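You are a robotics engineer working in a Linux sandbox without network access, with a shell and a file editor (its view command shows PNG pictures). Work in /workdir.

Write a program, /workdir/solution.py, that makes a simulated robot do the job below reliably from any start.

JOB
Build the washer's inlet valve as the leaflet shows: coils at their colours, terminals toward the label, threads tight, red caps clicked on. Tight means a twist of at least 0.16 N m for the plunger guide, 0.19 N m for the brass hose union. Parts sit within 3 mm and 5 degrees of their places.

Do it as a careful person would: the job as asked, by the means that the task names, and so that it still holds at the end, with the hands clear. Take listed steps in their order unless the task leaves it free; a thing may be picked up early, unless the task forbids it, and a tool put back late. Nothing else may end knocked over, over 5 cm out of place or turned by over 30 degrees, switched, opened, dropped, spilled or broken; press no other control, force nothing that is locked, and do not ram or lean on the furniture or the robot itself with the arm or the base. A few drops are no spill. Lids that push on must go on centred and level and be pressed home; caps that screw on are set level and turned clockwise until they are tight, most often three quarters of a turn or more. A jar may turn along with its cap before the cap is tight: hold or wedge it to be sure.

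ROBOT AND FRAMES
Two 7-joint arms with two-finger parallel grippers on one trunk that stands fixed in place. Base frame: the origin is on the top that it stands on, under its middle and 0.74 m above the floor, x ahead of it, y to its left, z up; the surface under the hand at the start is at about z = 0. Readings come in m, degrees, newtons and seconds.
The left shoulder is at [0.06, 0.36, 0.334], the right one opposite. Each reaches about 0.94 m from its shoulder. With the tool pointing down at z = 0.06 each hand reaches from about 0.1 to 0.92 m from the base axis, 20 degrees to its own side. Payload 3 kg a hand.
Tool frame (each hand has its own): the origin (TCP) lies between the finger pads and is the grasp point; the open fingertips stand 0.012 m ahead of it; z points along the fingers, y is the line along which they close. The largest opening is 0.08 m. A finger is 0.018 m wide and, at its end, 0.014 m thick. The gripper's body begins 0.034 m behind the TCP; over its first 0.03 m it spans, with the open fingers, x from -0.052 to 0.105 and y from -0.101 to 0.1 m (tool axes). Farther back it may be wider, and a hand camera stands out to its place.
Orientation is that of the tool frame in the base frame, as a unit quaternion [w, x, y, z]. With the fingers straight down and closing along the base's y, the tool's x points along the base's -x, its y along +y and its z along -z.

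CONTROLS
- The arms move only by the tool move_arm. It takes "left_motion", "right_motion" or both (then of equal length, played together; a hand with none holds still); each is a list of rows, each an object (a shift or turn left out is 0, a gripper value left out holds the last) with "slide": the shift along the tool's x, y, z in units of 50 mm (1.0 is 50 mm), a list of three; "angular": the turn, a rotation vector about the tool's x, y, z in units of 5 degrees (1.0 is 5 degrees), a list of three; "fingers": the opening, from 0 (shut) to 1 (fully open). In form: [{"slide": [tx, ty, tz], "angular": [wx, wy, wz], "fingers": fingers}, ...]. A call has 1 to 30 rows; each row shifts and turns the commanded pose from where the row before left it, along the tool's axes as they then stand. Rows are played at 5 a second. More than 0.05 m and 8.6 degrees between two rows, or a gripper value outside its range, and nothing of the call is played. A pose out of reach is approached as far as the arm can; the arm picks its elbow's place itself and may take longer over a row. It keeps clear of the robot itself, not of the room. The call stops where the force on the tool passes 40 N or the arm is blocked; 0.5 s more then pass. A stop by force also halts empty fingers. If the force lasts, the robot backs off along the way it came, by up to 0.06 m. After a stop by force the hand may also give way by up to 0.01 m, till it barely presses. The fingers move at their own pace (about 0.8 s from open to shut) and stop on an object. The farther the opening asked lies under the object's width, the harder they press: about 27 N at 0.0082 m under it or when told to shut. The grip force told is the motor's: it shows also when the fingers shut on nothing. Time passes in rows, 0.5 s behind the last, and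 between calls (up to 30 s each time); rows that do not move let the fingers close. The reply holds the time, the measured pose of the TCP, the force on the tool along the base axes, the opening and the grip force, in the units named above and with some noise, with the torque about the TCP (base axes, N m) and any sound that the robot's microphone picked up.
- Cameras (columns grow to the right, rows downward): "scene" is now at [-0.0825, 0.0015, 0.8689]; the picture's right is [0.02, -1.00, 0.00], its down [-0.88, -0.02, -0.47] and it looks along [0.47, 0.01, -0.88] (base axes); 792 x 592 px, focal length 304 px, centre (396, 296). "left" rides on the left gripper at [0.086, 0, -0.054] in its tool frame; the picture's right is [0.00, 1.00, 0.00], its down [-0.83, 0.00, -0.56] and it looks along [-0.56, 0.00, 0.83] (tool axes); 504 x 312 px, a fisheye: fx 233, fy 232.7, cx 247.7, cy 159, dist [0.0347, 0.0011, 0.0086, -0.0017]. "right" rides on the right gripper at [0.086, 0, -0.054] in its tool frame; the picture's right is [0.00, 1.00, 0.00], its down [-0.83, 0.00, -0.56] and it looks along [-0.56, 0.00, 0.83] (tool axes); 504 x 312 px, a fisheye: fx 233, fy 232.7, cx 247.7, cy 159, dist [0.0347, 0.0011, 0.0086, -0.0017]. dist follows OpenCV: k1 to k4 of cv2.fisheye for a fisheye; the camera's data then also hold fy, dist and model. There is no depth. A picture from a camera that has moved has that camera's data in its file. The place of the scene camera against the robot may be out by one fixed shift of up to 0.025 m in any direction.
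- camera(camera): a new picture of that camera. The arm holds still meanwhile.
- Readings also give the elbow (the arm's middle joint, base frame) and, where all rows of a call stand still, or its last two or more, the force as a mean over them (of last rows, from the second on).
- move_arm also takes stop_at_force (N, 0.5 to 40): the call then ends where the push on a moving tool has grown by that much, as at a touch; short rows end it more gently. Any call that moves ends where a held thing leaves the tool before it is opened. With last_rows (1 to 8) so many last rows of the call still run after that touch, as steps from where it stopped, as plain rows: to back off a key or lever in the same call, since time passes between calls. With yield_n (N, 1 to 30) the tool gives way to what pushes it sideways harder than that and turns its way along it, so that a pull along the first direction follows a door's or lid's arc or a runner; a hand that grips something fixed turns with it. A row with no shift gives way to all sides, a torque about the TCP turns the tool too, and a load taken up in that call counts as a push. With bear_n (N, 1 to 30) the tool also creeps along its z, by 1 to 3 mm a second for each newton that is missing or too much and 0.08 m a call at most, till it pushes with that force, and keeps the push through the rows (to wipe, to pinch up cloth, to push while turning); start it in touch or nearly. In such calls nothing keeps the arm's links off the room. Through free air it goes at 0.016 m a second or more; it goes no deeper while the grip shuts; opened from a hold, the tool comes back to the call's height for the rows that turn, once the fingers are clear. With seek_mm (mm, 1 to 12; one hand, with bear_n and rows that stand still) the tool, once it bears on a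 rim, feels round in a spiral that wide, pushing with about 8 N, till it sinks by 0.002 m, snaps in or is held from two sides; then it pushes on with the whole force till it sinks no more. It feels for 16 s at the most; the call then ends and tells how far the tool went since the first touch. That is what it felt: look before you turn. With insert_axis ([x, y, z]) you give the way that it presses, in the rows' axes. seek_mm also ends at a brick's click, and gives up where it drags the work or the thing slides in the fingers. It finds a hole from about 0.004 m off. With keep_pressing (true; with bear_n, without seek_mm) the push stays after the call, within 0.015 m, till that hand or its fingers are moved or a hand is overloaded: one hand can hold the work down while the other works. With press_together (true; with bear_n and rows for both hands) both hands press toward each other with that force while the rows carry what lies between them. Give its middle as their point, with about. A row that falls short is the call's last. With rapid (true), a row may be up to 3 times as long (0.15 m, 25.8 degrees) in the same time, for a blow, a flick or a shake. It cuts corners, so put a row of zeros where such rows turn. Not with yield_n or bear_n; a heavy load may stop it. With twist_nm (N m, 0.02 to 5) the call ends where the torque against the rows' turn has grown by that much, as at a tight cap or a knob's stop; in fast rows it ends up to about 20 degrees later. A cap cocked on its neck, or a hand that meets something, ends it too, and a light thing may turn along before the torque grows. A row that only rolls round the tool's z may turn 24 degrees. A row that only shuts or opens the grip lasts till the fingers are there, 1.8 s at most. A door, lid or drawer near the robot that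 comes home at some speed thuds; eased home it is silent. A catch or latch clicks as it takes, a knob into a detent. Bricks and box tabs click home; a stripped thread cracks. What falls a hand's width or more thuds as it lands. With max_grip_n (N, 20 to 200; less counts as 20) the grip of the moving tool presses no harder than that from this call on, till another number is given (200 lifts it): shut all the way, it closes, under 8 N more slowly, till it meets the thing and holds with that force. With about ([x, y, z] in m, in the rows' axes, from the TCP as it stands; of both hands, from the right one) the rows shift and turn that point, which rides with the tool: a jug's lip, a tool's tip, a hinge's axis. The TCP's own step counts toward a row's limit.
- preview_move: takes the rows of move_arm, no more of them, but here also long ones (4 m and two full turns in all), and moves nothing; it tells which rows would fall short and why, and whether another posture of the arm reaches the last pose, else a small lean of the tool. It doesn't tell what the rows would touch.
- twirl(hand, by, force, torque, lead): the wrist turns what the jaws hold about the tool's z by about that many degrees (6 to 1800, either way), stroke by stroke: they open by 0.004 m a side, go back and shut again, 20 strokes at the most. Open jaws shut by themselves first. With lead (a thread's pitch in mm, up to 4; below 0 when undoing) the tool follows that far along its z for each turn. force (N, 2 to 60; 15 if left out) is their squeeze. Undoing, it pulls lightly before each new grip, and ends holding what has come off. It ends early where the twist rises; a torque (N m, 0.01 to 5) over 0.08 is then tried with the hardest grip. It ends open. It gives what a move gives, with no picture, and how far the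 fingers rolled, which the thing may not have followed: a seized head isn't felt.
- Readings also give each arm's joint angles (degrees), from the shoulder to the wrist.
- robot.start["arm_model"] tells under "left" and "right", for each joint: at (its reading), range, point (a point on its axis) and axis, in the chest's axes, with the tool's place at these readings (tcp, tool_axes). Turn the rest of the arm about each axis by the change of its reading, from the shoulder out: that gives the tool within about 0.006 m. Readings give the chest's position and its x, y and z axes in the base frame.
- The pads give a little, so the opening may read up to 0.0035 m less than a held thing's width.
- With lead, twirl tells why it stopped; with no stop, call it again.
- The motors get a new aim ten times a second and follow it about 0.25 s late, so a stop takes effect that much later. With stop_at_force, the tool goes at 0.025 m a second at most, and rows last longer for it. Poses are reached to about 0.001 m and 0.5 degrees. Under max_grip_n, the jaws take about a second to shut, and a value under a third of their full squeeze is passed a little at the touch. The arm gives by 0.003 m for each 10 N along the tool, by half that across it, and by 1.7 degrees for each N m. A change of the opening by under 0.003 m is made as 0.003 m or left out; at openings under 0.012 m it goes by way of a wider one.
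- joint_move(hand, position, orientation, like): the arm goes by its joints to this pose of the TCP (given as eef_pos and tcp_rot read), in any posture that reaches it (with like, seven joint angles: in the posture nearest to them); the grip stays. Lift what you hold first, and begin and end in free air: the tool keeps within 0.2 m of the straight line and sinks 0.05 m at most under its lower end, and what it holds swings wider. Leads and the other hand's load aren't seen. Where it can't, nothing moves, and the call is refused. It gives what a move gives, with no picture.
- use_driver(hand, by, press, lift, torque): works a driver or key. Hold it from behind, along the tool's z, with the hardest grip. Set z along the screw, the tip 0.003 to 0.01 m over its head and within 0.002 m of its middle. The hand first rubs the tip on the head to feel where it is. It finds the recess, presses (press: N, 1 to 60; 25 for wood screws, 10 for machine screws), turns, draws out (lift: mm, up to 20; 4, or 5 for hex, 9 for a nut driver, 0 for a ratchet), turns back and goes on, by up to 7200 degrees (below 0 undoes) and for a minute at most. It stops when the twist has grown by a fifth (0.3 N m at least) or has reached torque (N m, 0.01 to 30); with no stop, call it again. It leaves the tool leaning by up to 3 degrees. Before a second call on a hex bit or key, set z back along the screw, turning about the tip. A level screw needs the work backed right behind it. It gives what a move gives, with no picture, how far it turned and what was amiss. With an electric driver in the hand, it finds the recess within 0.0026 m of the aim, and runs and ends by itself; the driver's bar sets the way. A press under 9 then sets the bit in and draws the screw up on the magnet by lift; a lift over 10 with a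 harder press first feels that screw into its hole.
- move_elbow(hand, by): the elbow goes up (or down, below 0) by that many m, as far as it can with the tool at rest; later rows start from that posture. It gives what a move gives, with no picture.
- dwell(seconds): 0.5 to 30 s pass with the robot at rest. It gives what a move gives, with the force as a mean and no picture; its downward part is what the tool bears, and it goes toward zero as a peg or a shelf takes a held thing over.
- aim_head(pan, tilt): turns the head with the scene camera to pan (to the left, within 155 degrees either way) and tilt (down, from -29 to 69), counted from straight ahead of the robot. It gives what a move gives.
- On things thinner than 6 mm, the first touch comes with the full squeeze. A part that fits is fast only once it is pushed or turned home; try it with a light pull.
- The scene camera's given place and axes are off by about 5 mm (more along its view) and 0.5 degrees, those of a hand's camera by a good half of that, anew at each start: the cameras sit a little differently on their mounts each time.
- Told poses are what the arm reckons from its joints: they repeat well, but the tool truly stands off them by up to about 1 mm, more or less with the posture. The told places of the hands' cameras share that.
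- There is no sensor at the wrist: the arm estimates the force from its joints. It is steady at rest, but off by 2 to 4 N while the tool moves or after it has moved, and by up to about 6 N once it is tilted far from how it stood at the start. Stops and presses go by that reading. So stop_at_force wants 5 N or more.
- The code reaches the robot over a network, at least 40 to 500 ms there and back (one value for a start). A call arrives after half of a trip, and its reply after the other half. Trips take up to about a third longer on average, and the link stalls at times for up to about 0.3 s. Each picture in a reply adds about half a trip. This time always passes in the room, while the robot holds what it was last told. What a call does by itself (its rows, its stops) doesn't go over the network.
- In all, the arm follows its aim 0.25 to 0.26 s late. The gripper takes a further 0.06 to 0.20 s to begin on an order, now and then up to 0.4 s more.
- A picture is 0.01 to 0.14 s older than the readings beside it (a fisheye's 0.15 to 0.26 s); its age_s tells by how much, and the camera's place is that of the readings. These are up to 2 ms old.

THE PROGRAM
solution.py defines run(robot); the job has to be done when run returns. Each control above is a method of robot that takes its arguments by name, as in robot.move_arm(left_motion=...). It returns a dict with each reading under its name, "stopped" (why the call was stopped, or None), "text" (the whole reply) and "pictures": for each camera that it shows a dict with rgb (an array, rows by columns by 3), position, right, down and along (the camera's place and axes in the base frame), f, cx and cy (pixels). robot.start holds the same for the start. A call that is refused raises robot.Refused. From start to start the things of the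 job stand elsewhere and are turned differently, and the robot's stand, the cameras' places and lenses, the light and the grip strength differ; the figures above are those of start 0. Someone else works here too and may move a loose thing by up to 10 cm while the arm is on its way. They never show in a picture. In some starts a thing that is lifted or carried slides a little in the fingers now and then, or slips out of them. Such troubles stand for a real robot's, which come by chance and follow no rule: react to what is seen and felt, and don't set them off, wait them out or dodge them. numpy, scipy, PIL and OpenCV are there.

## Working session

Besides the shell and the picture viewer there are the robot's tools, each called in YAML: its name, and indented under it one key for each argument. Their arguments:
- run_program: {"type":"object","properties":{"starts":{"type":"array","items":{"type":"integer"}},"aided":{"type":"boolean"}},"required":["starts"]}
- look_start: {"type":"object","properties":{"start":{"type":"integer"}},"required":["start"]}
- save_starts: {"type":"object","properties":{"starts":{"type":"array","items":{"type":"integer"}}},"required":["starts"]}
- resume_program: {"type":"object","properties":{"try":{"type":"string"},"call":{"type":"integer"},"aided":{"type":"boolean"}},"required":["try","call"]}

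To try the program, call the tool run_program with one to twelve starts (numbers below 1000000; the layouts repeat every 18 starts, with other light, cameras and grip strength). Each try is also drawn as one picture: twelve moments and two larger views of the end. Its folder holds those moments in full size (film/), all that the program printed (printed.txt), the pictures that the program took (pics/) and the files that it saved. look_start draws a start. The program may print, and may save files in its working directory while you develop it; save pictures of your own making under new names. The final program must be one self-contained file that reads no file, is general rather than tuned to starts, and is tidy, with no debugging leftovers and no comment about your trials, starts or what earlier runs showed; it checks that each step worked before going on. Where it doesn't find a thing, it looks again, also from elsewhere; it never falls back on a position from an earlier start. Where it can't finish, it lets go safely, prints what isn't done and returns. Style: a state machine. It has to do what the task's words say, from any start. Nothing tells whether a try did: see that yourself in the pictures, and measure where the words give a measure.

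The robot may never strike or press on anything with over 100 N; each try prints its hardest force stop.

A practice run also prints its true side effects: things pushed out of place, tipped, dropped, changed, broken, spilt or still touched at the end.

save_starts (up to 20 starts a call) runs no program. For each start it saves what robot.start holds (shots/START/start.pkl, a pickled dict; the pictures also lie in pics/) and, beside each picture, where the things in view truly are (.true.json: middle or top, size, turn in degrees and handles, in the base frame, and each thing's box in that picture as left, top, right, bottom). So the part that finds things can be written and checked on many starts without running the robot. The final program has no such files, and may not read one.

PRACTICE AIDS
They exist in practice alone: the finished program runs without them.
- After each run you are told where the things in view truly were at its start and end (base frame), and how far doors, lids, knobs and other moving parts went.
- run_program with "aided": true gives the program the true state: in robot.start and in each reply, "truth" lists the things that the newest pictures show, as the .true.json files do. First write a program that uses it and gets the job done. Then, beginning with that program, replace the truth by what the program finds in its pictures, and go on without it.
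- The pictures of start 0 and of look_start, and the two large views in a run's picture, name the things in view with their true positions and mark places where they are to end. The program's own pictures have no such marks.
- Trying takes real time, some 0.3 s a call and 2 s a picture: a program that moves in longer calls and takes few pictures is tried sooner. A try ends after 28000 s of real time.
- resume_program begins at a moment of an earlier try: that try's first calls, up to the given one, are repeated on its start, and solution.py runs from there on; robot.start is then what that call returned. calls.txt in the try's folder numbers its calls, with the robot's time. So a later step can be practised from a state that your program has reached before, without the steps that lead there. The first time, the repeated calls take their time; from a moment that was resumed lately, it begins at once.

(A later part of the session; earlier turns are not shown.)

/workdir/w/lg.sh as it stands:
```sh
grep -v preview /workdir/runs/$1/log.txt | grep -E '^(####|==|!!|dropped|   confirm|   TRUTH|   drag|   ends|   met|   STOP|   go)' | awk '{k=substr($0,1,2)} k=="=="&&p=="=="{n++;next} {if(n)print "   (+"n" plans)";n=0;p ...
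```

```bash
cd /workdir; cat w/src/h_bench.py
```

```text
# ---------------------------------------------------------------- the workplace

ROOM_COSTS = (np.inf, 200, 80, 40, 20, 8, 0)


def grip_pose(kind, yaw, tilt=0.0, deeper=0.0):
    """The tool's pose in the frame of an upright part, with the middle of the pads on its axis."""
    height = kind.tips - deeper + 12 * np.cos(np.radians(tilt)) + 9 * abs(np.sin(np.radians(tilt)))
    pose = tool_pose((0, 0, height), yaw, tilt)
    return shift(*-3.5 * pose[:2, 2]) @ pose


@dataclass(eq=False)
class Plan:
    """A way to take a part to a target, which may be a place on the valve.

    grip is the tool's pose in the part's frame, width the part's between the fingers, play what the open fingers leave
    on each side of it, and aside the hand's offset before it shuts."""
    cost: float
    part: Part
    grip: np.ndarray
    width: float
    aside: float = 0
    play: float = 5
    arm: Arm = None
    target: np.ndarray = None
    place: Part = None

    @property
    def opening(self):
        return self.width + 2 * (self.play + abs(self.aside))

    @property
    def take(self):
        return self.part.pose @ self.grip @ shift(y=self.aside)

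    @property
    def true(self):
        """Whether the fingers hold a round part squarely across, and from above once it stands."""
        kind = self.part.kind
        return not kind.sides and lean(self.grip) > 98 and abs(self.grip[2, 1]) < 0.05 and abs(self.width - kind.width) < 2.5


def effort(arm, pose, opening, relief):
    """What it costs an arm to come down to a pose."""
    cramp = ROOM_COSTS[relief.room(pose, opening)]
    strain = max(arm.strain(pose), arm.strain(shift(z=40) @ pose)) if np.isfinite(cramp) else np.inf
    return 60 * strain ** 2 + cramp if strain < 1 else np.inf


def exact_grips(part):
    """The ways to take a part that are exact enough to fit it."""
    kind = part.kind
    if not part.upright:
        return []
    if kind is BAR:
        return [Plan(8 * tilt + 2 * abs(aside) + abs(along), part, shift(y=along) @ grip_pose(kind, yaw, tilt), kind.width, aside)
                for yaw in (90, 270) for tilt in (0, 12) for aside in (0, 7, -7, 14, -14, 20, -20) for along in (0, 29, -29)]
    if kind.sides:
        return [Plan(8 * tilt, part, grip_pose(kind, yaw, tilt, 0 if yaw % 180 else 4), kind.width)
                for yaw in range(0, 360, 90) for tilt in (0, 12)]
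    return [Plan(2 * tilt, part, grip_pose(kind, yaw, tilt, tilt / 30), kind.width)
            for yaw in range(0, 360, 15) for tilt in (0, 12, 22, 32, 40, 47)]


def rough_grips(part):
    """The ways to take a part, however it lies, that are good enough to move it."""
    kind, body, plans = part.kind, Relief(0, [part]), []
    lying, height = 20 < lean(part.pose) < 160, kind.shape.height
    if kind.sides or lying:
        axes = [0] if kind is BAR else [0, 1] if kind.sides else [1]
        yaws = [heading(part.pose[:, axis]) + side for axis in axes if abs(part.pose[2, axis]) < 0.6 for side in (90, -90)]
    else:
        yaws = range(0, 360, 30)
    top = min(kind.tips + 6.5, height - 4)
    points = ([(0, y, 2.5) for y in (0, 29, -29, 80, -80)] if kind is BAR else
              [(0, 0, z) for z in (top, top + 3, *(np.arange(-3, height + 6, 6) if lying and not kind.sides else ()))])
    holds = [(4 * length(np.subtract(point, points[0])) ** 0.75, yaw, point, kind.width) for yaw in yaws for point in points]
    if lying and kind is not BAR and abs(part.pose[2, 2]) < 0.3:
        holds += [(100 + 10 * abs(off), heading(part.pose[:, 2]) + side, (0, off, height / 2), height)
                  for side in (90, -90) for off in (0, 4, -4, 7.5, -7.5)[:1 if kind.sides else 5]]
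    for (cost, yaw, point, size), tilt, depth in itertools.product(holds, (-28, -20, -10, 0, 12, 22, 32, 40, 47), (3.5, 6.5, 9.5, 12)):
        take = tool_pose(apply(part.pose, point), yaw, tilt) @ shift(z=-depth)
        x, y, z = apply(inverse(take), part.skin).T
        width = 2 * np.abs(y[(np.abs(x) < 10) & (z < 12.5)]).max(initial=0)
        if size - 3 < width < 62 and body.gap(apply(take, PALM), 3) > 1:
            cost += abs(tilt) + 8 * depth + 10 * min(abs(width - size), 12)
            plans += [Plan(cost + more, part, inverse(part.pose) @ take, width, play=play) for more, play in ((0, 5), (100, 1.5))]
    return plans


def fitting_grips(part):
    """The ways to take a part from which it can be fitted. A round one that lies is fitted with the hand tilted far over."""
    return exact_grips(part) or [replace(way, cost=way.cost + 4 * (180 - lean(way.grip))) for way in rough_grips(part) if way.true]


def touches(part):
    """The ways to put the shut fingertips, flat or with an edge, on top of a part."""
    top, yaw = (*part.middle[:2], part.skin[:, 2].max()), heading(part.pose[:, 1])
    return [Plan(2 * np.hypot(x, y) + tilt, part, inverse(part.pose) @ tool_pose(top, yaw + turned, tilt) @ shift(x, y, -12), 0, play=0)
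            for turned in range(0, 360, 30) for tilt, x in ((0, 0), (0, 6.5), (0, -6.5), (20, 9), (35, 9)) for y in (0, 11, -11)]


def unsteadiness(kind, tilt, drop):
    """From 0 for a part that is let go upright on the ground to 1 for one that would just fall over."""
    skin, weight = kind.shape.skin, 0.42 * kind.shape.height
    foot = np.abs(skin[skin[:, 2] < 0.1, :2]).max(0).min()
    return 1.2 * tilt / min(heading((weight, foot)), 45) + drop / (1.5 * (np.hypot(foot, weight) - weight) + 1)


def turnings(plan):
    """How a part can be put down on the origin by tilting the hand, as pairs of a cost and its pose.

    It had best come to stand; else it is put down as it lay, or on its side if it was upside down."""
    kind, before = plan.part.kind, lean(plan.part.pose)
    tilt = np.degrees(np.arcsin(plan.take[2, 0]))
    for more in {0, before, -before} | ({47 - tilt, 55 - tilt, 62 - tilt} if before > 40 else set()):
        turned = attitude(plan.take @ turn('y', more) @ inverse(plan.grip))
        after, skin = lean(turned), apply(turned, plan.part.shape.skin[:, :3])
        turned = shift(*-skin.mean(0)[:2], -skin[:, 2].min()) @ turned
        lift = max(0, 5.5 - apply(turned @ plan.grip, PALM)[:, 2].min(), 1 - apply(turned @ plan.grip, finger_points(30))[:, 2].min())
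        risk = unsteadiness(kind, after, lift)
        if -29 < tilt + more < 63 and lift < 10 and (risk < 1.2 or (after > 40 and not more) or (before > 135 and 40 < after < 110)):
            yield 8 * lift + (300 * risk ** 2 if risk < 1.2 else 700 + 3 * after), shift(z=lift) @ turned


class Bench:
    """What the robot knows of its workplace, and the moves that depend on it. One arm works while the other is parked."""

    def __init__(self, robot):
        self.arms = [Arm(robot, 'right'), Arm(robot, 'left')]
        self.arm, self.valve, self.ground = None, None, TALLEST
        self.trays, self.stands, self.loose, self.fitted = [], [], [], []
        self.views = []

    def others(self, but=None):
        """The things that may hide another."""
        return [thing for thing in (self.valve, *self.fitted, *self.loose) if thing and thing is not but]

    def relief(self, but=None):
        return Relief(self.ground, [*self.others(but), *self.trays, *self.stands])

    def route(self, arm, start, goal, load=np.zeros((0, 3))):
        return arm.route(start, goal, self.relief(), np.vstack([PALM, finger_points(round(arm.opening)), load]))

    def straighten(self, arm):
        """Takes a hand high up and untwists its arm there."""
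        high = shift(z=max(0, TALLEST + 70 - arm.pose[2, 3])) @ arm.pose
        arm.follow(arm.line(arm.pose, high))
        if arm.pose[2, 3] > TALLEST:
            arm.straighten(tool_pose(high[:3, 3], arm.split(high)[0]))

    def travel(self, arm, goal, load=np.zeros((0, 3))):
        """Takes a hand, and the points of its load, over everything to goal."""
        if not arm.reaches(self.route(arm, arm.pose, goal, load)):
            if arm.crooked:
                self.straighten(arm)
            if not arm.reaches(self.route(arm, arm.pose, goal, load)):
                arm.barred.append(goal)
                raise Trouble(f'the {arm.side} hand does not reach there')
        arm.go(self.route(arm, arm.pose, goal, load))

    def rehearse(self, plan):
        """Whether the arm reaches both ends of a plan. An end that it does not reach is barred from later plans."""
        arm, ends = plan.arm, (plan.take, plan.target @ plan.grip)
        self.use(arm)
        load = apply(inverse(plan.grip), plan.part.shape.skin[:, :3])
        carry = self.route(arm, *ends, load)
        for _ in range(2):
            fetch = self.route(arm, arm.pose, ends[0])
            if arm.reaches(fetch, carry):
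                return True
            if not arm.crooked:
                break
            self.straighten(arm)
        arm.barred.append(ends[arm.reaches(fetch)])
        return False

    def park(self, arm):
        if length(arm.pose[:3, 3] - arm.parking[:3, 3]) > 20:
            self.travel(arm, arm.parking)
        if arm.crooked:
            arm.straighten(arm.parking)

    def able(self):
        """The arms that can work on the valve."""
        return [arm for arm in self.arms if arm.strain(tool_pose(self.valve.pose[:3, 3], arm.easy_yaw(self.valve.pose[:, 3]))) < 0.9]

    def use(self, arm):
        if arm is not self.arm:
            for other in self.arms:
                if other is not arm:
                    self.park(other)
            self.arm = arm
        if arm.mount is None:
            self.calibrate(arm)

    def calibrate(self, arm):
        """Looks at the valve from five sides, and fits both its pose and the mount of the hand's camera."""
        views, seeds, guess = [], [], self.valve.pose
        arm.fingers(80)
        for offset, roll in (((0, 0, 200), -130), ((10, 45, 160), -65), ((20, -45, 160), 0), ((40, 0, 160), 65), ((-10, 0, 150), 130)):
            point = apply(guess, offset)
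            self.travel(arm, tool_pose(point, arm.easy_yaw(point) + roll * arm.sign * -1))
            view, reach = arm.look(), 16 if seeds else 45
            yaws = heading(guess[:, 0]) + np.array([-3, 0, 3] if seeds else [-8, -4, 0, 4, 8])
            score, seed = find_valve(view, guess[:2, 3] - reach, guess[:2, 3] + reach, 1.5, yaws)
            say('   valve view', score, seed.pose[:2, 3])  #DBG
            if score > 0.2:
                guess = seed.pose
                fit(seed, [view], [3, 3, 3, 0.5, 0.5, 2], reaches=(5, 4, 3, 2, 1.5))
                views.append(view)
                seeds.append(seed)
        if len(views) < 4:
            raise Trouble(f'the {arm.side} hand does not see the valve')
        valve = Thing(VALVE, guess)
        arm.mount = fit(valve, views, [5, 5, 0, 0, 0, 2], self.fitted, (20, 3, 2, 1.2, 1.2), mount=np.eye(4), seeds=seeds)
        arm.valve, arm.white = valve.pose, label_white(views, valve)
        for view in views:
            view.rebalance(arm.white)
        if not self.views:
            self.valve = valve
        self.views += views
        say('calibrated', arm.side, valve.pose[:2, 3], heading(valve.pose[:, 0]), six(np.eye(4), arm.mount))  #DBG

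    def look_at(self, target, distance, yaw=0.0, tilt=0.0, unlike=()):
        """A picture of a point, taken as nearly as may be at that yaw and tilt, and from elsewhere than the views in unlike."""
        relief, options = self.relief(), []
        for turned, tilted, more in itertools.product(range(-180, 180, 15), (-20, 0, 15, 30, 50), (0, 40, 80)):
            pose = viewpoint(target, distance + more, yaw + turned, tilted)
            if relief.room(shift(z=-12) @ pose, 80) == 6:
                spacing = min((length((apply(pose, LENS) - view.eye)[:2]) for view in unlike), default=distance) / distance
                cost = abs(turned) + 2 * abs(tilted - tilt) + more + 400 * max(0, 0.6 - spacing)
                options += [(cost + 150 * arm.strain(pose) + 250 * (arm is not self.arm), arm, pose)
                            for arm in self.able() if arm.strain(pose) < 0.8]
        for _, arm, pose in sorted(options, key=lambda option: option[0])[:8]:
            self.use(arm)
            if arm.opening < 70:
                arm.fingers(80)
            with contextlib.suppress(Trouble):
                self.travel(arm, pose)
                return [arm.look()]
        return []

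    def look_round(self, target, distance, yaws, tilt=0.0):
        """Pictures of a point from several sides, without the edges of the things that are known."""
        views = []
        for yaw in sorted(wrap(np.array(yaws))):
            views += self.look_at(target, distance, yaw, tilt, views)
        return [view.discount([*self.others(), *self.stands, Thing(LETTERING, self.valve.pose)]) for view in views]

    def surface(self, centre, radius, step):
        """The points round a centre on which a stray part might rest."""
        points = centre * (1, 1, 0) + grid((-radius, -radius), (radius, radius), step)
        points = points[(length((points - centre)[:, :2]) <= radius) & (np.abs(apply(inverse(self.valve.pose), points)[:, 1]) < 430)]
        rests, holders = ([stand for stand in self.stands if stand.shape is shape] for shape in (RESTS, HOLDER))
        points[:, 2] = Relief(0, [self.valve, *self.trays, *rests, *self.fitted]).height(points)
        return points[Relief(self.ground, self.loose + holders).height(points, 4) < 3]

    def stroke(self, arm, grip, opening, angle):
        """The grip, turned about its axis to where the hand has the most room for a clockwise stroke."""
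        relief, poses = self.relief(), [grip @ turn('z', roll) for roll in range(0, 360, 10)]
        costs = [ROOM_COSTS[relief.room(pose, opening)] + 100 * arm.strain(pose) ** 2 for pose in poses]
        totals = sum(np.roll(costs, -step) for step in range(angle // 10 + 1))
        if not np.isfinite(totals.min()):
            raise Trouble('the hand has no room to turn')
        return poses[totals.argmin()]

    def plan(self, ways, targets, relief, onward=None):
        """The easiest of the ways to take a part to a target, or None.

        targets gives the pairs of a cost and a pose for a way, the cheapest first; onward the cost of going on from there."""
        plans = [replace(way, arm=arm, cost=way.cost + 25 * (arm is not self.arm) + effort(arm, way.take, way.opening, relief))
                 for arm in self.able() for way in ways]
        best, least = None, np.inf
        for plan in sorted(plans, key=lambda plan: plan.cost):
            if plan.cost >= least:
                break
            yaw = plan.arm.split(plan.take)[0]
            for extra, target in targets(plan):
                cost, put = plan.cost + extra + 0.05 * abs(yaw - plan.arm.split(plan.arm.pose)[0]), target @ plan.grip
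                if cost >= least:
                    break
                cost += abs(plan.arm.split(put)[0] - yaw) * (0.05 + 0.01 * min(180 - lean(put), 40))
                if cost < least:
                    cost += effort(plan.arm, put, min(plan.width + 6, plan.opening), relief)
                if cost < least and onward:
                    cost += onward(target)
                if cost < least:
                    best, least = replace(plan, cost=cost, target=target), cost
        return best

    def resting_poses(self, part, turned, relief):
        """Where a part that is turned so has room on the bench or a tray, as pairs of a cost and a pose."""
        valve, fine = self.valve.pose, part.kind is BAR
        places, front = apply(valve, grid((-240, -400), (150, 400), 12 if fine else 20)), apply(valve, (-150, 0, 0))
        places[:, 2] = relief.height(places)
        places, found = places[np.isin(places[:, 2], (0, TRAY_FLOOR))], []
        for yaw in range(0, 360, 15 if fine else 30):
            pose = turn('z', yaw + heading(valve[:, 1]) - heading(turned[:, 1])) @ turned
            outline = places[:, None] + apply(pose, part.shape.skin[::5, :3])
            level = (relief.height(outline, 14).max(1) == places[:, 2]) & (relief.height(outline).min(1) == places[:, 2])
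            found += [(0.25 * length(place - front), place, pose) for place in places[level]]
        found.sort(key=lambda spot: spot[0])
        return [(cost, shift(*place) @ pose) for cost, place, pose in found[:300] + found[300::13]]

    def fitting(self, part, seats, relief):
        """The easiest plan that takes a part to one of the seats, or None."""
        return self.plan(fitting_grips(part), lambda _: [(0, seat) for seat in seats], relief)

    def shunt(self, part, seats, later):
        """A plan that sets a part down where it can be taken to one of the seats, or else where it can be stood up.

        later is the relief at the time when it is to be fitted."""
        kind, relief, spots, known = part.kind, self.relief(part), {}, {}
        ways = exact_grips(part) + rough_grips(part)
        raising = [way for way in ways if way.true or any(lean(turned) < 40 for _, turned in turnings(way))]

        def targets(plan):
            found = []
            for cost, turned in turnings(plan):
                key = tuple(np.round(turned[2], 2))
                if key not in spots:
                    spots[key] = self.resting_poses(part, turned, relief)
                found += [(cost + more, pose) for more, pose in spots[key]]
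            return sorted(found, key=lambda pair: pair[0])

        def from_standing(x, y, yaw):
            plan = self.fitting(Part(kind.shape, shift(x, y, relief.height(np.array([x, y]))) @ turn('z', yaw), kind), seats, later)
            return plan.cost if plan else np.inf

        @functools.lru_cache(maxsize=None)
        def raises(way, arm):
            def clear(pose):
                return effort(arm, pose @ way.grip, way.width + 6, relief) < 200

            return (way.true and any(map(clear, seats))) or any(lean(pose) < 40 and clear(pose) and np.isfinite(onward(pose))
                                                                for _, pose in targets(way))

        def from_lying(pose):
            return 0 if lean(part.pose) > 135 or any(effort(arm, pose @ way.grip, way.opening, relief) < 90 and raises(way, arm)
                                                     for way in raising for arm in self.able()) else np.inf

        def onward(pose):
            stands, middle = lean(pose) < 40, np.round(apply(pose, (0, 0, part.shape.middle[2]))[:2] / 4) * 4
            key = (stands, *middle, round(heading(pose[:, 1]) - 90) * (kind.sides > 0 or not stands))
            if key not in known:
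                known[key] = from_standing(*key[1:]) if stands else from_lying(pose)
            return known[key]

        return self.plan(ways, targets, relief, onward)

    def drag(self, part):
        """A plan that draws a wedged part along under the fingertips, the least blocked way, at best to where they can take it."""
        relief, grips, moves = self.relief(part), sorted(rough_grips(part), key=lambda way: way.cost)[::7], []
        for yaw, distance in itertools.product(range(0, 360, 15), (20, 32, 48)):
            way = [shift(*along * turn('z', yaw)[:3, 0]) for along in range(4, distance + 1, 4)]
            skins = np.array([apply(move, part.skin) for move in way])
            freed = any(effort(arm, way[-1] @ grip.take, grip.opening, relief) < 200 for grip in grips for arm in self.able())
            moves.append((2000 * np.mean(relief.height(skins) > skins[..., 2] + 1.5) + 200 * (not freed) + 100 - 2 * distance, way))
        moves.sort(key=lambda move: move[0])
        return self.plan(touches(part), lambda plan: ((cost, way[-1] @ part.pose) for cost, way in moves
                                                      if all(relief.room(move @ plan.take, 0) for move in way)), relief)
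```

```bash
cd /workdir; bash w/lg.sh 051_start33 200 | grep -v 'lean 0>0' | head -50; echo; head -c 9000 runs/051_start33/log.txt | grep -v preview | cut -c1-220
```

```text
   (+3 plans)
!! INSERT: the diaphragm is not in the fingers
   confirm 0.38@[ 334.6 -523.1   18.4]/177 0.06@[ 333.8 -521.5   18.5]/3 0.06@[ 335.  -520.5   18.6]/2 0.09@[ 332.1 -525.5   22.3]/22 0.19@[ 335.  -520.4   19.4]/104 0.37@[ 334.5 -523.2   18.3]/178 0.
== [152] diaphragm t329 right cost 98 at [ 334.6 -523.5   25.4] lean 177>177 yaw -32>-32 tilt 20>20 aside 0 to [ 288.2 -535.9   25.4] q3 -54.00
   drag [-0.5 -0.1  0.9 -0.1 -0.2  0.1] None [1.6, -1.5, 2.7]
   drag [ 29.  -35.1  12.2  -0.1  -0.2   0.1] None [1.4, 0.3, 0.6]
   confirm 0.48@[ 324.  -530.2   21.1]/104 0.11@[ 323.5 -528.8   19.7]/73 0.23@[ 325.7 -529.9   18.7]/5 0.25@[ 324.9 -529.8   20.3]/19 0.48@[ 324.  -530.3   21.1]/104 0.21@[ 323.7 -531.5   17.8]/178 0
== [181] diaphragm t432 right cost 62 at [ 317.6 -532.7   22.8] lean 104>104 yaw -69>-69 tilt -0>-0 aside 0 to [ 293.6 -574.3   22.8] q3 -74.40
   drag [-0.2  0.2  0.7  0.2  0.   0.3] stopped in row 18 (right hand): the force on the tool changed by as much as was asked; the commanded pose now lies on the row's line, as far along as the tool g
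   drag [-29.9 -37.3   2.1   0.2   0.    0.3] None [0.7, 0.6, -1.2]
   confirm 0.71@[ 307.4 -544.3   19.3]/1 0.31@[ 306.6 -539.    18.6]/177 0.71@[ 307.4 -544.3   19.3]/1 0.60@[ 307.3 -545.1   20.2]/13 0.32@[ 306.3 -543.8   20.2]/105 0.30@[ 306.6 -538.9   18.5]/178 0.
   (+2 plans)
!! CHECK: the plunger is not seen at its place
   confirm 0.40@[ 402.8 -456.6   17.9]/90 0.39@[ 402.8 -456.6   17.9]/90 0.05@[ 397.9 -459.4   28.4]/1 0.40@[ 402.9 -456.5   17.8]/90 0.27@[ 403.2 -455.    20.2]/79 0.25@[ 402.2 -456.1   20.6]/103
   (+1 plans)
   drag [-0.7  0.4  0.9  0.   0.1  0.1] stopped in row 19 (right hand): the force on the tool changed by as much as was asked; the commanded pose now lies on the row's line, as far along as the tool g
   drag [-47.9  -6.7   2.2   0.    0.1   0.1] None [1.0, 0.7, -0.4]
   confirm 0.36@[ 413.4 -457.9   17.9]/92 0.36@[ 413.4 -457.9   17.9]/88 0.01@[ 418.8 -457.    16.1]/4 0.35@[ 413.4 -457.8   17.8]/91 0.24@[ 414.1 -459.2   20.4]/83 0.24@[ 414.1 -459.2   20.4]/98
   confirm 0.00@[ 417.6 -459.9   28.6]/4 0.00@[ 417.5 -459.9   28.6]/176 0.32@[ 412.9 -457.    17. ]/86 0.22@[ 414.4 -459.5   20.1]/87 0.07@[ 414.8 -456.9   31.8]/10
   confirm 0.02@[ 408.2 -466.5   28.5]/3 0.03@[ 408.4 -466.7   30.4]/177 0.04@[ 401.3 -464.8   28.2]/2 0.13@[ 408.1 -464.1   17.8]/89 0.15@[ 411.6 -461.1   21.6]/99 0.11@[ 401.1 -462.4   35.1]/22
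   confirm 0.06@[ 409.9 -464.3   29.2]/5 0.05@[ 409.9 -464.3   29.2]/175 0.06@[ 410.1 -457.1   28.9]/3 0.35@[ 412.9 -457.9   17.6]/91 0.25@[ 413.  -459.1   20.6]/100 0.11@[ 409.1 -456.9   31.4]/15
   confirm 0.01@[ 414.9 -454.1   28.7]/6 0.01@[ 414.8 -453.3   28.7]/176 0.11@[ 415.3 -447.8   13.6]/2 0.26@[ 414.4 -456.4   17.4]/95 0.27@[ 412.7 -456.9   20.2]/105 0.15@[ 415.7 -451.7   21.5]/25
   confirm 0.35@[ 413.3 -458.    18. ]/91 0.36@[ 413.3 -458.    18. ]/89 0.01@[ 419.2 -457.6   16. ]/2 0.34@[ 413.2 -458.1   17.9]/90 0.26@[ 413.4 -457.    20.2]/102 0.23@[ 414.3 -459.4   20.9]/99
   confirm 0.12@[ 484.4 -460.6    6.3]/85 0.12@[ 484.4 -460.6    6.3]/95 0.05@[ 485.9 -462.7   17.1]/0 0.16@[ 486.5 -459.4    5. ]/88 0.18@[ 483.2 -460.6    8.2]/89 0.18@[ 486.1 -458.6    9. ]/99
   confirm 0.34@[ 413.5 -458.1   18.2]/91 0.35@[ 413.5 -458.1   18.2]/89 0.01@[ 419.2 -457.8   16.4]/2 0.33@[ 413.5 -457.9   18. ]/89 0.25@[ 414.6 -457.9   20.3]/99 0.26@[ 413.3 -458.    20.1]/101
   confirm 0.00@[ 402.7 -561.2   48.3]/2 0.01@[ 402.8 -563.3   47.8]/176 0.02@[ 405.7 -552.1   48. ]/2 0.01@[ 402.7 -560.6   36.1]/89 0.00@[ 402.5 -549.2   51.6]/11 0.01@[ 402.8 -560.2   55.5]/158
   confirm 0.09@[ 368.8 -450.2   76.2]/3 0.09@[ 368.8 -450.2   76.2]/177 0.09@[ 369.3 -450.6   75.1]/3 0.05@[ 367.  -448.9   62.9]/90 0.08@[ 367.4 -449.6   79.1]/167 0.08@[ 367.7 -449.7   77.6]/12
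   confirm 0.03@[ 227.1 -307.4   19.1]/89 0.03@[ 221.1 -306.5   18.5]/92 0.00@[ 227.5 -311.3   29.5]/2 0.06@[ 223.8 -304.    17.6]/89 0.05@[ 223.9 -303.9   19.3]/87 0.04@[ 226.4 -306.5   24.9]/65
   confirm 0.06@[ 237.6 -306.7   17.7]/88 0.05@[ 240.8 -307.4   16.5]/90 0.02@[ 231.5 -309.2   29. ]/0 0.06@[ 237.6 -306.7   17.6]/87 0.05@[ 237.6 -306.5   20.4]/88 0.05@[ 237.5 -306.6   20.4]/89
   confirm 0.01@[ 518.4 -636.5   16.9]/3 0.01@[ 518.4 -636.5   17. ]/177 0.00@[ 523.2 -639.6   15.7]/1 0.20@[ 523.4 -640.8    5.1]/93 0.18@[ 522.6 -643.7    7.3]/92 0.05@[ 516.3 -639.4   22.8]/25
   confirm 0.01@[ 517.1 -651.9   17.7]/2 0.01@[ 517.1 -651.9   17.7]/178 0.02@[ 518.1 -658.2   16.8]/0 0.18@[ 524.4 -658.7    4.1]/87 0.23@[ 524.6 -658.5    6.7]/95 0.07@[ 517.2 -655.7   24.3]/23
   confirm 0.03@[ 517.7 -670.    16.5]/4 0.03@[ 517.7 -670.    16.5]/176 0.03@[ 523.3 -669.8   15.2]/5 0.24@[ 523.8 -667.     5.3]/90 0.31@[ 525.  -666.9    7.3]/95 0.05@[ 520.7 -667.7   23.3]/19
   confirm 0.03@[ 376.8 -558.    53.6]/2 0.04@[ 375.2 -557.9   67.3]/177 0.02@[ 377.  -556.6   52.9]/2 0.05@[ 375.3 -558.3   54.9]/92 0.04@[ 375.2 -558.7   61.5]/68 0.03@[ 372.5 -556.9   71. ]/165
   confirm 0.18@[ 524.  -280.     5.5]/81 0.19@[ 525.5 -284.3    5.4]/95 0.18@[ 525.4 -284.3    3.2]/93 0.19@[ 523.4 -281.2    8.6]/84 0.19@[ 525.4 -283.9    6.2]/106
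   confirm 0.17@[ 374.6 -190.2    8.9]/89 0.16@[ 374.6 -190.2    8.9]/91 0.02@[ 376.2 -190.7   30.1]/1 0.17@[ 374.6 -190.5    9.1]/91 0.12@[ 378.1 -191.1   12.1]/99 0.11@[ 376.5 -191.4   12.6]/104
   confirm 0.38@[ 524.9 -144.4   15.3]/5 0.37@[ 524.8 -144.4   15.3]/176 0.41@[ 524.3 -144.5   16.3]/2 0.14@[ 523.1 -144.2    4.7]/92 0.35@[ 524.6 -144.6   19.8]/15 0.35@[ 525.2 -144.5   19.5]/18
   met [  8.8  -0.1 -14.6  -0.4   0.2   0.2] [-0.4, 1.9, 0.1] stopped in row 4 (right hand): the force on the tool changed by as much as was asked; the commanded pose now lies on the row's line, as fa
!! GRASP: the fingers met something on their way down
   met [-1.1  0.1 -7.3  0.2 -0.1 -0.1] [0.2, -0.5, 0.4] stopped in row 5 (right hand): the force on the tool changed by as much as was asked; the commanded pose now lies on the row's line, as far alon
!! GRASP: the fingers met something on their way down
   met [-4.4 -0.1 -7.8  0.2  0.2 -0.2] [-1.2, -0.4, 1.2] stopped in row 5 (right hand): the force on the tool changed by as much as was asked; the commanded pose now lies on the row's line, as far alo
!! GRASP: the fingers met something on their way down
!! CHOOSE: no arm reaches the next part

scene 0.31 [ 385. -516.]
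   straightened [-42.7, -30.8, -1.0, 149.4, -0.9, 61.2, -3.3]
   valve view 0.38 [ 364.  -499.5]
   valve view 0.50 [ 363. -499.]
   valve view 0.48 [ 362. -500.]
   valve view 0.42 [ 364. -501.]
   valve view 0.40 [ 366. -499.]
calibrated right [ 364.5 -499.1] -0.18 [ 0.6  1.2  1.1 -0.2 -0.1  0.2]
   dots [[47.0, 0.0, 0.0], [0.0, 100.0, 0.0], [0.0, 0.0, 96.0]]
   diaphragm 0.90@272,-212 0.89@227,-204 0.86@317,-220 0.16@236,-272
   plunger 0.69@235,-272 0.60@284,-281 0.58@333,-290 0.33@272,-212
   plunger guide 0.32@167,-706 0.27@299,-711 0.27@233,-709 0.10@227,-205
   blue coil 0.66@251,-774 0.08@216,-773
   yellow coil 0.47@327,-777 0.13@436,-233
   green coil 0.73@175,-772 0.10@172,-746
   red cap 0.53@367,-713 0.37@373,-773 0.13@377,-227 0.11@385,-775
   flow limiter 0.76@370,-230 0.05@386,-228 0.04@371,-772 0.03@355,-233
   strainer 0.58@318,-220 0.55@402,-303 0.53@273,-212 0.53@226,-204
   hose union 0.38@422,-239 0.11@437,-237 0.11@321,-780 0.10@410,-241
survey ['blue', 'yellow', 'green'] [] 110.30
== [50] clamp bar t110 right cost 233 at [ 470.3 -525.6   14. ] lean 0>0 yaw 88>-0 tilt -0>-0 aside 20 to [ 207.4 -874.6    0. ] q3 -3.20
   locate [(0.93, array([-0.1,  0.8,  0. ,  0. ,  0. , -0. ]))] []
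   grasp 0.88 refit [-0.  -0.7  0.7  0.   0.  -0. ] off [20.8 -0.9  0.8  0.1 -0.1 -0.1]
   width 27.50 28.40 19.40
   in hand 0.80 0.71 [ 0.3  0.5  0.  -0.   0.4  0. ] 27.50 19.20
   in hand 0.88 0.77 [-0.   0.4 -1.1 -0.  -0.6 -0.3] 27.50 19.00
   touch -0.17 [0.3 0.1] [0.7, -0.5, 2.2] False 
== [69] diaphragm t168 right cost 35 at [ 317.4 -220.3    4. ] lean 0>0 yaw 0>-45 tilt 12>12 aside 0 to [ 364.7 -441.1   46. ] q3 -9.30
   locate [(0.86, array([0. , 0.1, 0. , 0. , 0. , 0. ]))] []
   grasp 0.74 refit [-0.1 -0.1  0.1  0.   0.   0. ] off [-0.2  0.6 -0.5 -0.4  0.2 -0.1]
   width 11.40 15.50 3.70
   in hand 0.37 0.25 [ 0.  -0.3  0.  -0.  -0.3 -0. ] 11.40 3.10
   rises [35  9  5  5  3  0  0  0  5 14 29 43 35 18 14 11  6]
   in hand 0.50 0.44 [-0.3  0.  -0.2  0.   0.7  0. ] 11.40 2.90
   valve [ 0.2 -0.2  0.2  0.   0.   0. ]
   touch -0.27 [-0. -0.] [0.9, -0.3, 1.8] True 
   check 0.78 0.76 [ 0.1 -0.1 -0.2  0.   0.   0. ]
== [94] diaphragm t207 right cost 49 at [ 272.2 -212.2    4. ] lean 0>0 yaw 45>45 tilt 22>22 aside 0 to [ 364.5 -499.1   46. ] q3 3.80
   locate [(0.87, array([0.2, 0.1, 0. , 0. , 0. , 0. ]))] []
   grasp 0.71 refit [-0.2  0.   0.4  0.   0.   0. ] off [-0.2  0.1  0.1  0.   0.  -0.3]
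   width 13.00 15.50 1.00
   in hand 0.57 0.50 [0.1 0.3 0.3 0.  0.9 0. ] 13.00 1.30
   in hand 0.55 0.37 [ 0.3  0.1  0.1 -0.   1.3 -0. ] 13.00 1.20
   valve [0.2 0.2 0.  0.  0.  0.1]
   touch -0.81 [ 0.8 -0.2] [1.0, -1.5, 2.8] False 
   check 0.86 0.86 [0.2 0.1 0.1 0.  0.  0. ]
== [116] diaphragm t240 right cost 64 at [ 227.1 -203.7    4. ] lean 0>0 yaw 45>45 tilt 32>32 aside 0 to [ 364.4 -557.1   46. ] q3 -0.40
   locate [(0.88, array([0.1, 0.1, 0. , 0. , 0. , 0. ]))] []
   grasp 0.69 refit [ 0.1  0.  -0.4  0.   0.   0. ] off [ 0.2  0.1 -0.6  0.3  0.1  0. ]
   width 13.30 15.50 1.70
   in hand 0.59 0.39 [ 0.1  0.2  0.1 -0.   0.4  0. ] 13.30 0.60
   rises [0 5 3 2 1 0 0 0 0 0 0 0 0 0 0 0 0]
   in hand 0.00 0.00 [-0.2 -0.1 -0.1 -0.   0.5  0. ] 12.20 0.10
!! INSERT: the diaphragm is not in the fingers
[132]
[133]
search diaphragm [ 366.1 -555.4   81.7] 0.28@[ 335. -523.   18.]/177 0.12@[ 373. -506.   60.]/101 0.12@[ 370. -496.   70.]/104 0.05@[ 394. -484.   19.]/179 0.00@[ 394. -457.   18.]/177
   confirm 0.38@[ 334.6 -523.1   18.4]/177 0.06@[ 333.8 -521.5   18.5]/3 0.06@[ 335.  -520.5   18.6]/2 0.09@[ 332.1 -525.5   22.3]/22 0.19@[ 335.  -520.4   19.4]/104 0.37@[ 334.5 -523.2   18.3]/178 0.36@[ 336.4 -521.2   
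== [152] diaphragm t329 right cost 98 at [ 334.6 -523.5   25.4] lean 177>177 yaw -32>-32 tilt 20>20 aside 0 to [ 288.2 -535.9   25.4] q3 -54.00
   locate [(0.51, array([-0.4, -0.3,  0. ,  0. ,  0. ,  0.3]))] []
   drag [-0.5 -0.1  0.9 -0.1 -0.2  0.1] None [1.6, -1.5, 2.7]
   drag [ 29.  -35.1  12.2  -0.1  -0.2   0.1] None [1.4, 0.3, 0.6]
[162]
search diaphragm [ 288.2 -535.9   25.4] 0.43@[ 324. -530.   21.]/103 0.15@[ 354. -497.   58.]/96 0.14@[ 377. -490.   43.]/98 0.14@[ 358. -446.   70.]/18 0.12@[ 298. -498.   60.]/176
   confirm 0.48@[ 324.  -530.2   21.1]/104 0.11@[ 323.5 -528.8   19.7]/73 0.23@[ 325.7 -529.9   18.7]/5 0.25@[ 324.9 -529.8   20.3]/19 0.48@[ 324.  -530.3   21.1]/104 0.21@[ 323.7 -531.5   17.8]/178 0.43@[ 323.9 -530.5  
== [181] diaphragm t432 right cost 62 at [ 317.6 -532.7   22.8] lean 104>104 yaw -69>-69 tilt -0>-0 aside 0 to [ 293.6 -574.3   22.8] q3 -74.40
   locate [(0.51, array([ 0. ,  0.2, -0. ,  1.4, -0. ,  0.4]))] []
   drag [-0.2  0.2  0.7  0.2  0.   0.3] stopped in row 18 (right hand): the force on the tool changed by as much as was asked; the commanded pose now lies on the row's line, as far along as the tool got [1.3, 0.4, 2.7]
   drag [-29.9 -37.3   2.1   0.2   0.    0.3] None [0.7, 0.6, -1.2]
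[191]
search diaphragm [ 293.6 -574.3   22.8] 0.72@[ 307. -544.   19.]/1 0.22@[ 374. -604.   46.]/104 0.17@[ 299. -506.   59.]/179 0.11@[ 321. -494.   39.]/102 0.09@[ 357. -502.   71.]/17
   confirm 0.71@[ 307.4 -544.3   19.3]/1 0.31@[ 306.6 -539.    18.6]/177 0.71@[ 307.4 -544.3   19.3]/1 0.60@[ 307.3 -545.1   20.2]/13 0.32@[ 306.3 -543.8   20.2]/105 0.30@[ 306.6 -538.9   18.5]/178 0.64@[ 307.3 -544.3   
== [211] diaphragm t539 right cost 51 at [ 307.4 -544.3   12.3] lean 0>0 yaw 90>90 tilt -0>-0 aside 0 to [ 364.4 -557.1   46. ] q3 -85.30
   locate [(0.83, array([-0. ,  0.4,  0. ,  0. ,  0. ,  0. ]))] []
   grasp 0.68 refit [ 0.1 -0.5  0.7  0.   0.   0. ] off [-0.3 -0.7  0.3  0.   0.2 -0.1]
   width 12.80 15.50 1.90
   in hand 0.57 0.46 [-0.2 -0.3 -0.2 -0.  -0.4 -0. ] 12.60 1.70
   rises [ 6  2  2  1  1  0  0  1  2  3  4  4  6 11  4  0  0]
   in hand 0.22 0.06 [-0.2 -0.2 -0.1 -0.  -0.8 -0. ] 12.60 1.40
   valve [0.3 0.1 0.4 0.  0.  0. ]
   touch -1.15 [-0.1 -0.1] [0.8, 0.4, 4.3] False 
   check 0.62 0.60 [-0.4 -0.1 -0.1  0.   0.   0. ]
== [233] plunger t572 right cost 46 at [ 332.9 -290.2    4. ] lean 0>0 yaw 45>45 tilt 12>12 aside 0 to [ 364.7 -441.1   51. ] q3 -78.30
   locate [(0.39, array([0.3, 0.4, 0. , 0. , 0. , 0. ]))] []
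   grasp 0.12 refit [ 0.1  0.1 -0.5  0.   0.   0. ] off [-0.7  0.3 -1.  -0.2  0.1 -0. ]
   width 9.10 10 22.60
   rises [11  3  3  2  5  7  7  4  3  5  9 14 11  0  3  6  4]
   in hand 0.43 0.12 [ 0.2  0.8 -0.1  0.  -0.3 -0. ] 9.10 22.80
   rises [ 8  0  0  0  9 12 11  6  5 11 12 15  8  0  0  0  0]
   in hand 0.47 0.08 [ 0.   0.1 -0.1  0.  -0.1  0. ] 9.10 23.20
   valve [ 0.2 -0.   0.2  0.   0.   0. ]
   touch -1.27 [-0.3  0.2] [0.4, -1.2, 5.3] False 
   rises [12 27 27 20 13 12 12 10 10  8  7  6  0  0  0  0  0  0]
   check 0.63 0.15 [ 0.2 -0.2 -1.6  0.   0.   0. ]
== [255] plunger t606 right cost 63 at [ 283.7 -281.3    4. ] lean 0>0 yaw 30>30 tilt 22>22 aside 0 to [ 364.5 -499.1   51. ] q3 -96.30
   locate [(0.48, array([2.2, 1.1, 0. , 0. , 0. , 0. ]))] []
   grasp 0.15 refit [-0.1 -0.1  0.3  0.   0.   0. ] off [-0.8  0.1 -0.5 -0.1  0.  -0.1]
   width 9.00 10 23.20
   rises [ 0  0  0  0  0  3  5  7 10  7  0  0  0  2  2  0  0]
   in hand 0.44 0.06 [ 0.6  0.6 -3.7 -0.  -1.4 -0. ] 9.00 22.80
   rises [ 7 11 10 11 10  8  8 10 14 10 11 12  7  0  0  0  0]
   in hand 0.42 0.06 [ 0.1 -0.1  0.1 -0.   0.4  0. ] 9.00 22.90
   valve [ 0.7 -0.   0.3  0.   0.   0.1]
   touch 0.76 [1.8 0.3] [1.0, -1.5, 3.3] True 
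   check 0.00 0.00 [ 0.5 -0.3  1.4  0.   0.   0. ]
   check 0.00 0.00 [ 0.3 -0.3 -0.8  0.   0.   0. ]
   check 0.08 0.01 [ 0.1  0.1 -0.1  0.   0.   0. ]
   check 0.07 0.01 [ 0.1  0.  -0.4  0.   0.   0. ]
!! CHECK: the plunger is not seen at its place
[289]
[290]
search plunger [ 364.5 -499.1   51. ] 0.43@[ 403. -456.   18.]/90 0.15@[ 389. -460.   17.]/84 0.14@[ 393. -465.   27.]/2 0.13@[ 401. -560.   48.]/2 0.11@[ 366. -399.   94.]/91
   confirm 0.40@[ 402.8 -456.6   17.9]/90 0.39@[ 402.8 -456.6   17.9]/90 0.05@[ 397.9 -459.4   28.4]/1 0.40@[ 402.9 -456.5   17.8]/90 0.27@[ 403.2 -455.    20.2]/79 0.25@[ 402.2 -456.1   20.6]/103
== [310] plunger t727 right cost 83 at [ 235.  -272.1    4. ] lean 0>0 yaw 45>45 tilt 40>40 aside 0 to [ 364.5 -499.1   51. ] q3 -67.20
   locate [(0.69, array([ 0.2, -0.2,  0. ,  0. ,  0. ,  0. ]))] []
   grasp 0.67 refit [-0.   0.2  0.2  0.   0.   0. ] off [-0.2  0.2  0.3 -0.   0.1 -0.4]
   width 9.10 10 23.30
   rises [ 7 11 10 10  9  8  8  9  9 10  9  8  7  6  4  2  0]
   in hand 0.44 0.08 [ 0.   0.3 -0.  -0.   0.  -0. ] 9.10 23.10
   rises [0 2 1 0 0 0 2 4 5 4 0 0 0 0 0 1 0]
   in hand 0.25 0.00 [ 0.1  0.   0.  -0.   0.5 -0. ] 9.10 23.10
   valve [ 0.7 -0.1 -0.1  0.   0.   0.1]
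   touch -1.06 [-0.3  0.1] [3.0, -2.2, 0.3] False 
   rises [22 19 19 20 20 22 23 25 27 27 27 25 24 22 19 17 14 12]
   check 0.65 0.21 [-0.5 -0.1 -0.5  0.   0.   0. ]
== [332] plunger t763 right cost 74 at [ 413.3 -443.3   17.8] lean 90>9
```

```bash
cd /workdir; ls runs/051_start33/ | grep dbg | head -60 | tr '\n' ' '; cat w/m.py; cat w/build.sh
```

```text
dbg_001_grasp.jpg dbg_002_hand.jpg dbg_003_hand.jpg dbg_004_grasp.jpg dbg_005_hand.jpg dbg_006_hand.jpg dbg_007_hover.jpg dbg_008_check.jpg dbg_009_grasp.jpg dbg_010_hand.jpg dbg_011_hand.jpg dbg_012_hover.jpg dbg_013_check.jpg dbg_014_grasp.jpg dbg_015_hand.jpg dbg_016_hand.jpg dbg_017_confirm.jpg dbg_018_confirm.jpg dbg_019_confirm.jpg dbg_020_confirm.jpg dbg_021_confirm.jpg dbg_022_confirm.jpg dbg_023_confirm.jpg dbg_024_confirm.jpg dbg_025_confirm.jpg dbg_026_grasp.jpg dbg_027_hand.jpg dbg_028_hand.jpg dbg_029_hover.jpg dbg_030_check.jpg dbg_031_grasp.jpg dbg_032_hand.jpg dbg_033_hand.jpg dbg_034_hover.jpg dbg_035_check.jpg dbg_036_grasp.jpg dbg_037_hand.jpg dbg_038_hand.jpg dbg_039_hover.jpg dbg_040_check.jpg dbg_041_check.jpg dbg_042_check.jpg dbg_043_check.jpg dbg_044_confirm.jpg dbg_045_confirm.jpg dbg_046_confirm.jpg dbg_047_grasp.jpg dbg_048_hand.jpg dbg_049_hand.jpg dbg_050_hover.jpg dbg_051_check.jpg dbg_052_confirm.jpg dbg_053_confirm.jpg dbg_054_confirm.jpg dbg_055_confirm.jpg dbg_056_confirm.jpg dbg_057_confirm.jpg dbg_058_confirm.jpg dbg_059_confirm.jpg dbg_060_confirm.jpg import sys,cv2,numpy as np,glob
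def tile(ims,cols):
    h=max(i.shape[0] for i in ims);w=max(i.shape[1] for i in ims)
    t=[np.pad(i,((0,h-i.shape[0]+2),(0,w-i.shape[1]+2),(0,0))) for i in ims]
    while len(t)%cols: t.append(t[0]*0)
    return np.vstack([np.hstack(t[i:i+cols]) for i in range(0,len(t),cols)])
cols=int(sys.argv[1]);w=int(sys.argv[2])
ims=[cv2.imread(f) for f in sys.argv[3:]]
cv2.imwrite('/workdir/w/a.png',tile([cv2.resize(i,None,fx=w/i.shape[1],fy=w/i.shape[1],interpolation=cv2.INTER_AREA) for i in ims],cols))
cd /workdir
if [ "$1" = final ]; then cat $(ls w/src/*.py | grep -v z_dbg) | grep -v '#DBG' > solution.py; exit; fi
cat w/src/*.py > w/sol.py
if [ "$1" = dev ]; then cp w/sol.py solution.py; elif [ -n "$1" ]; then cat w/sol.py $1 > solution.py; fi
```

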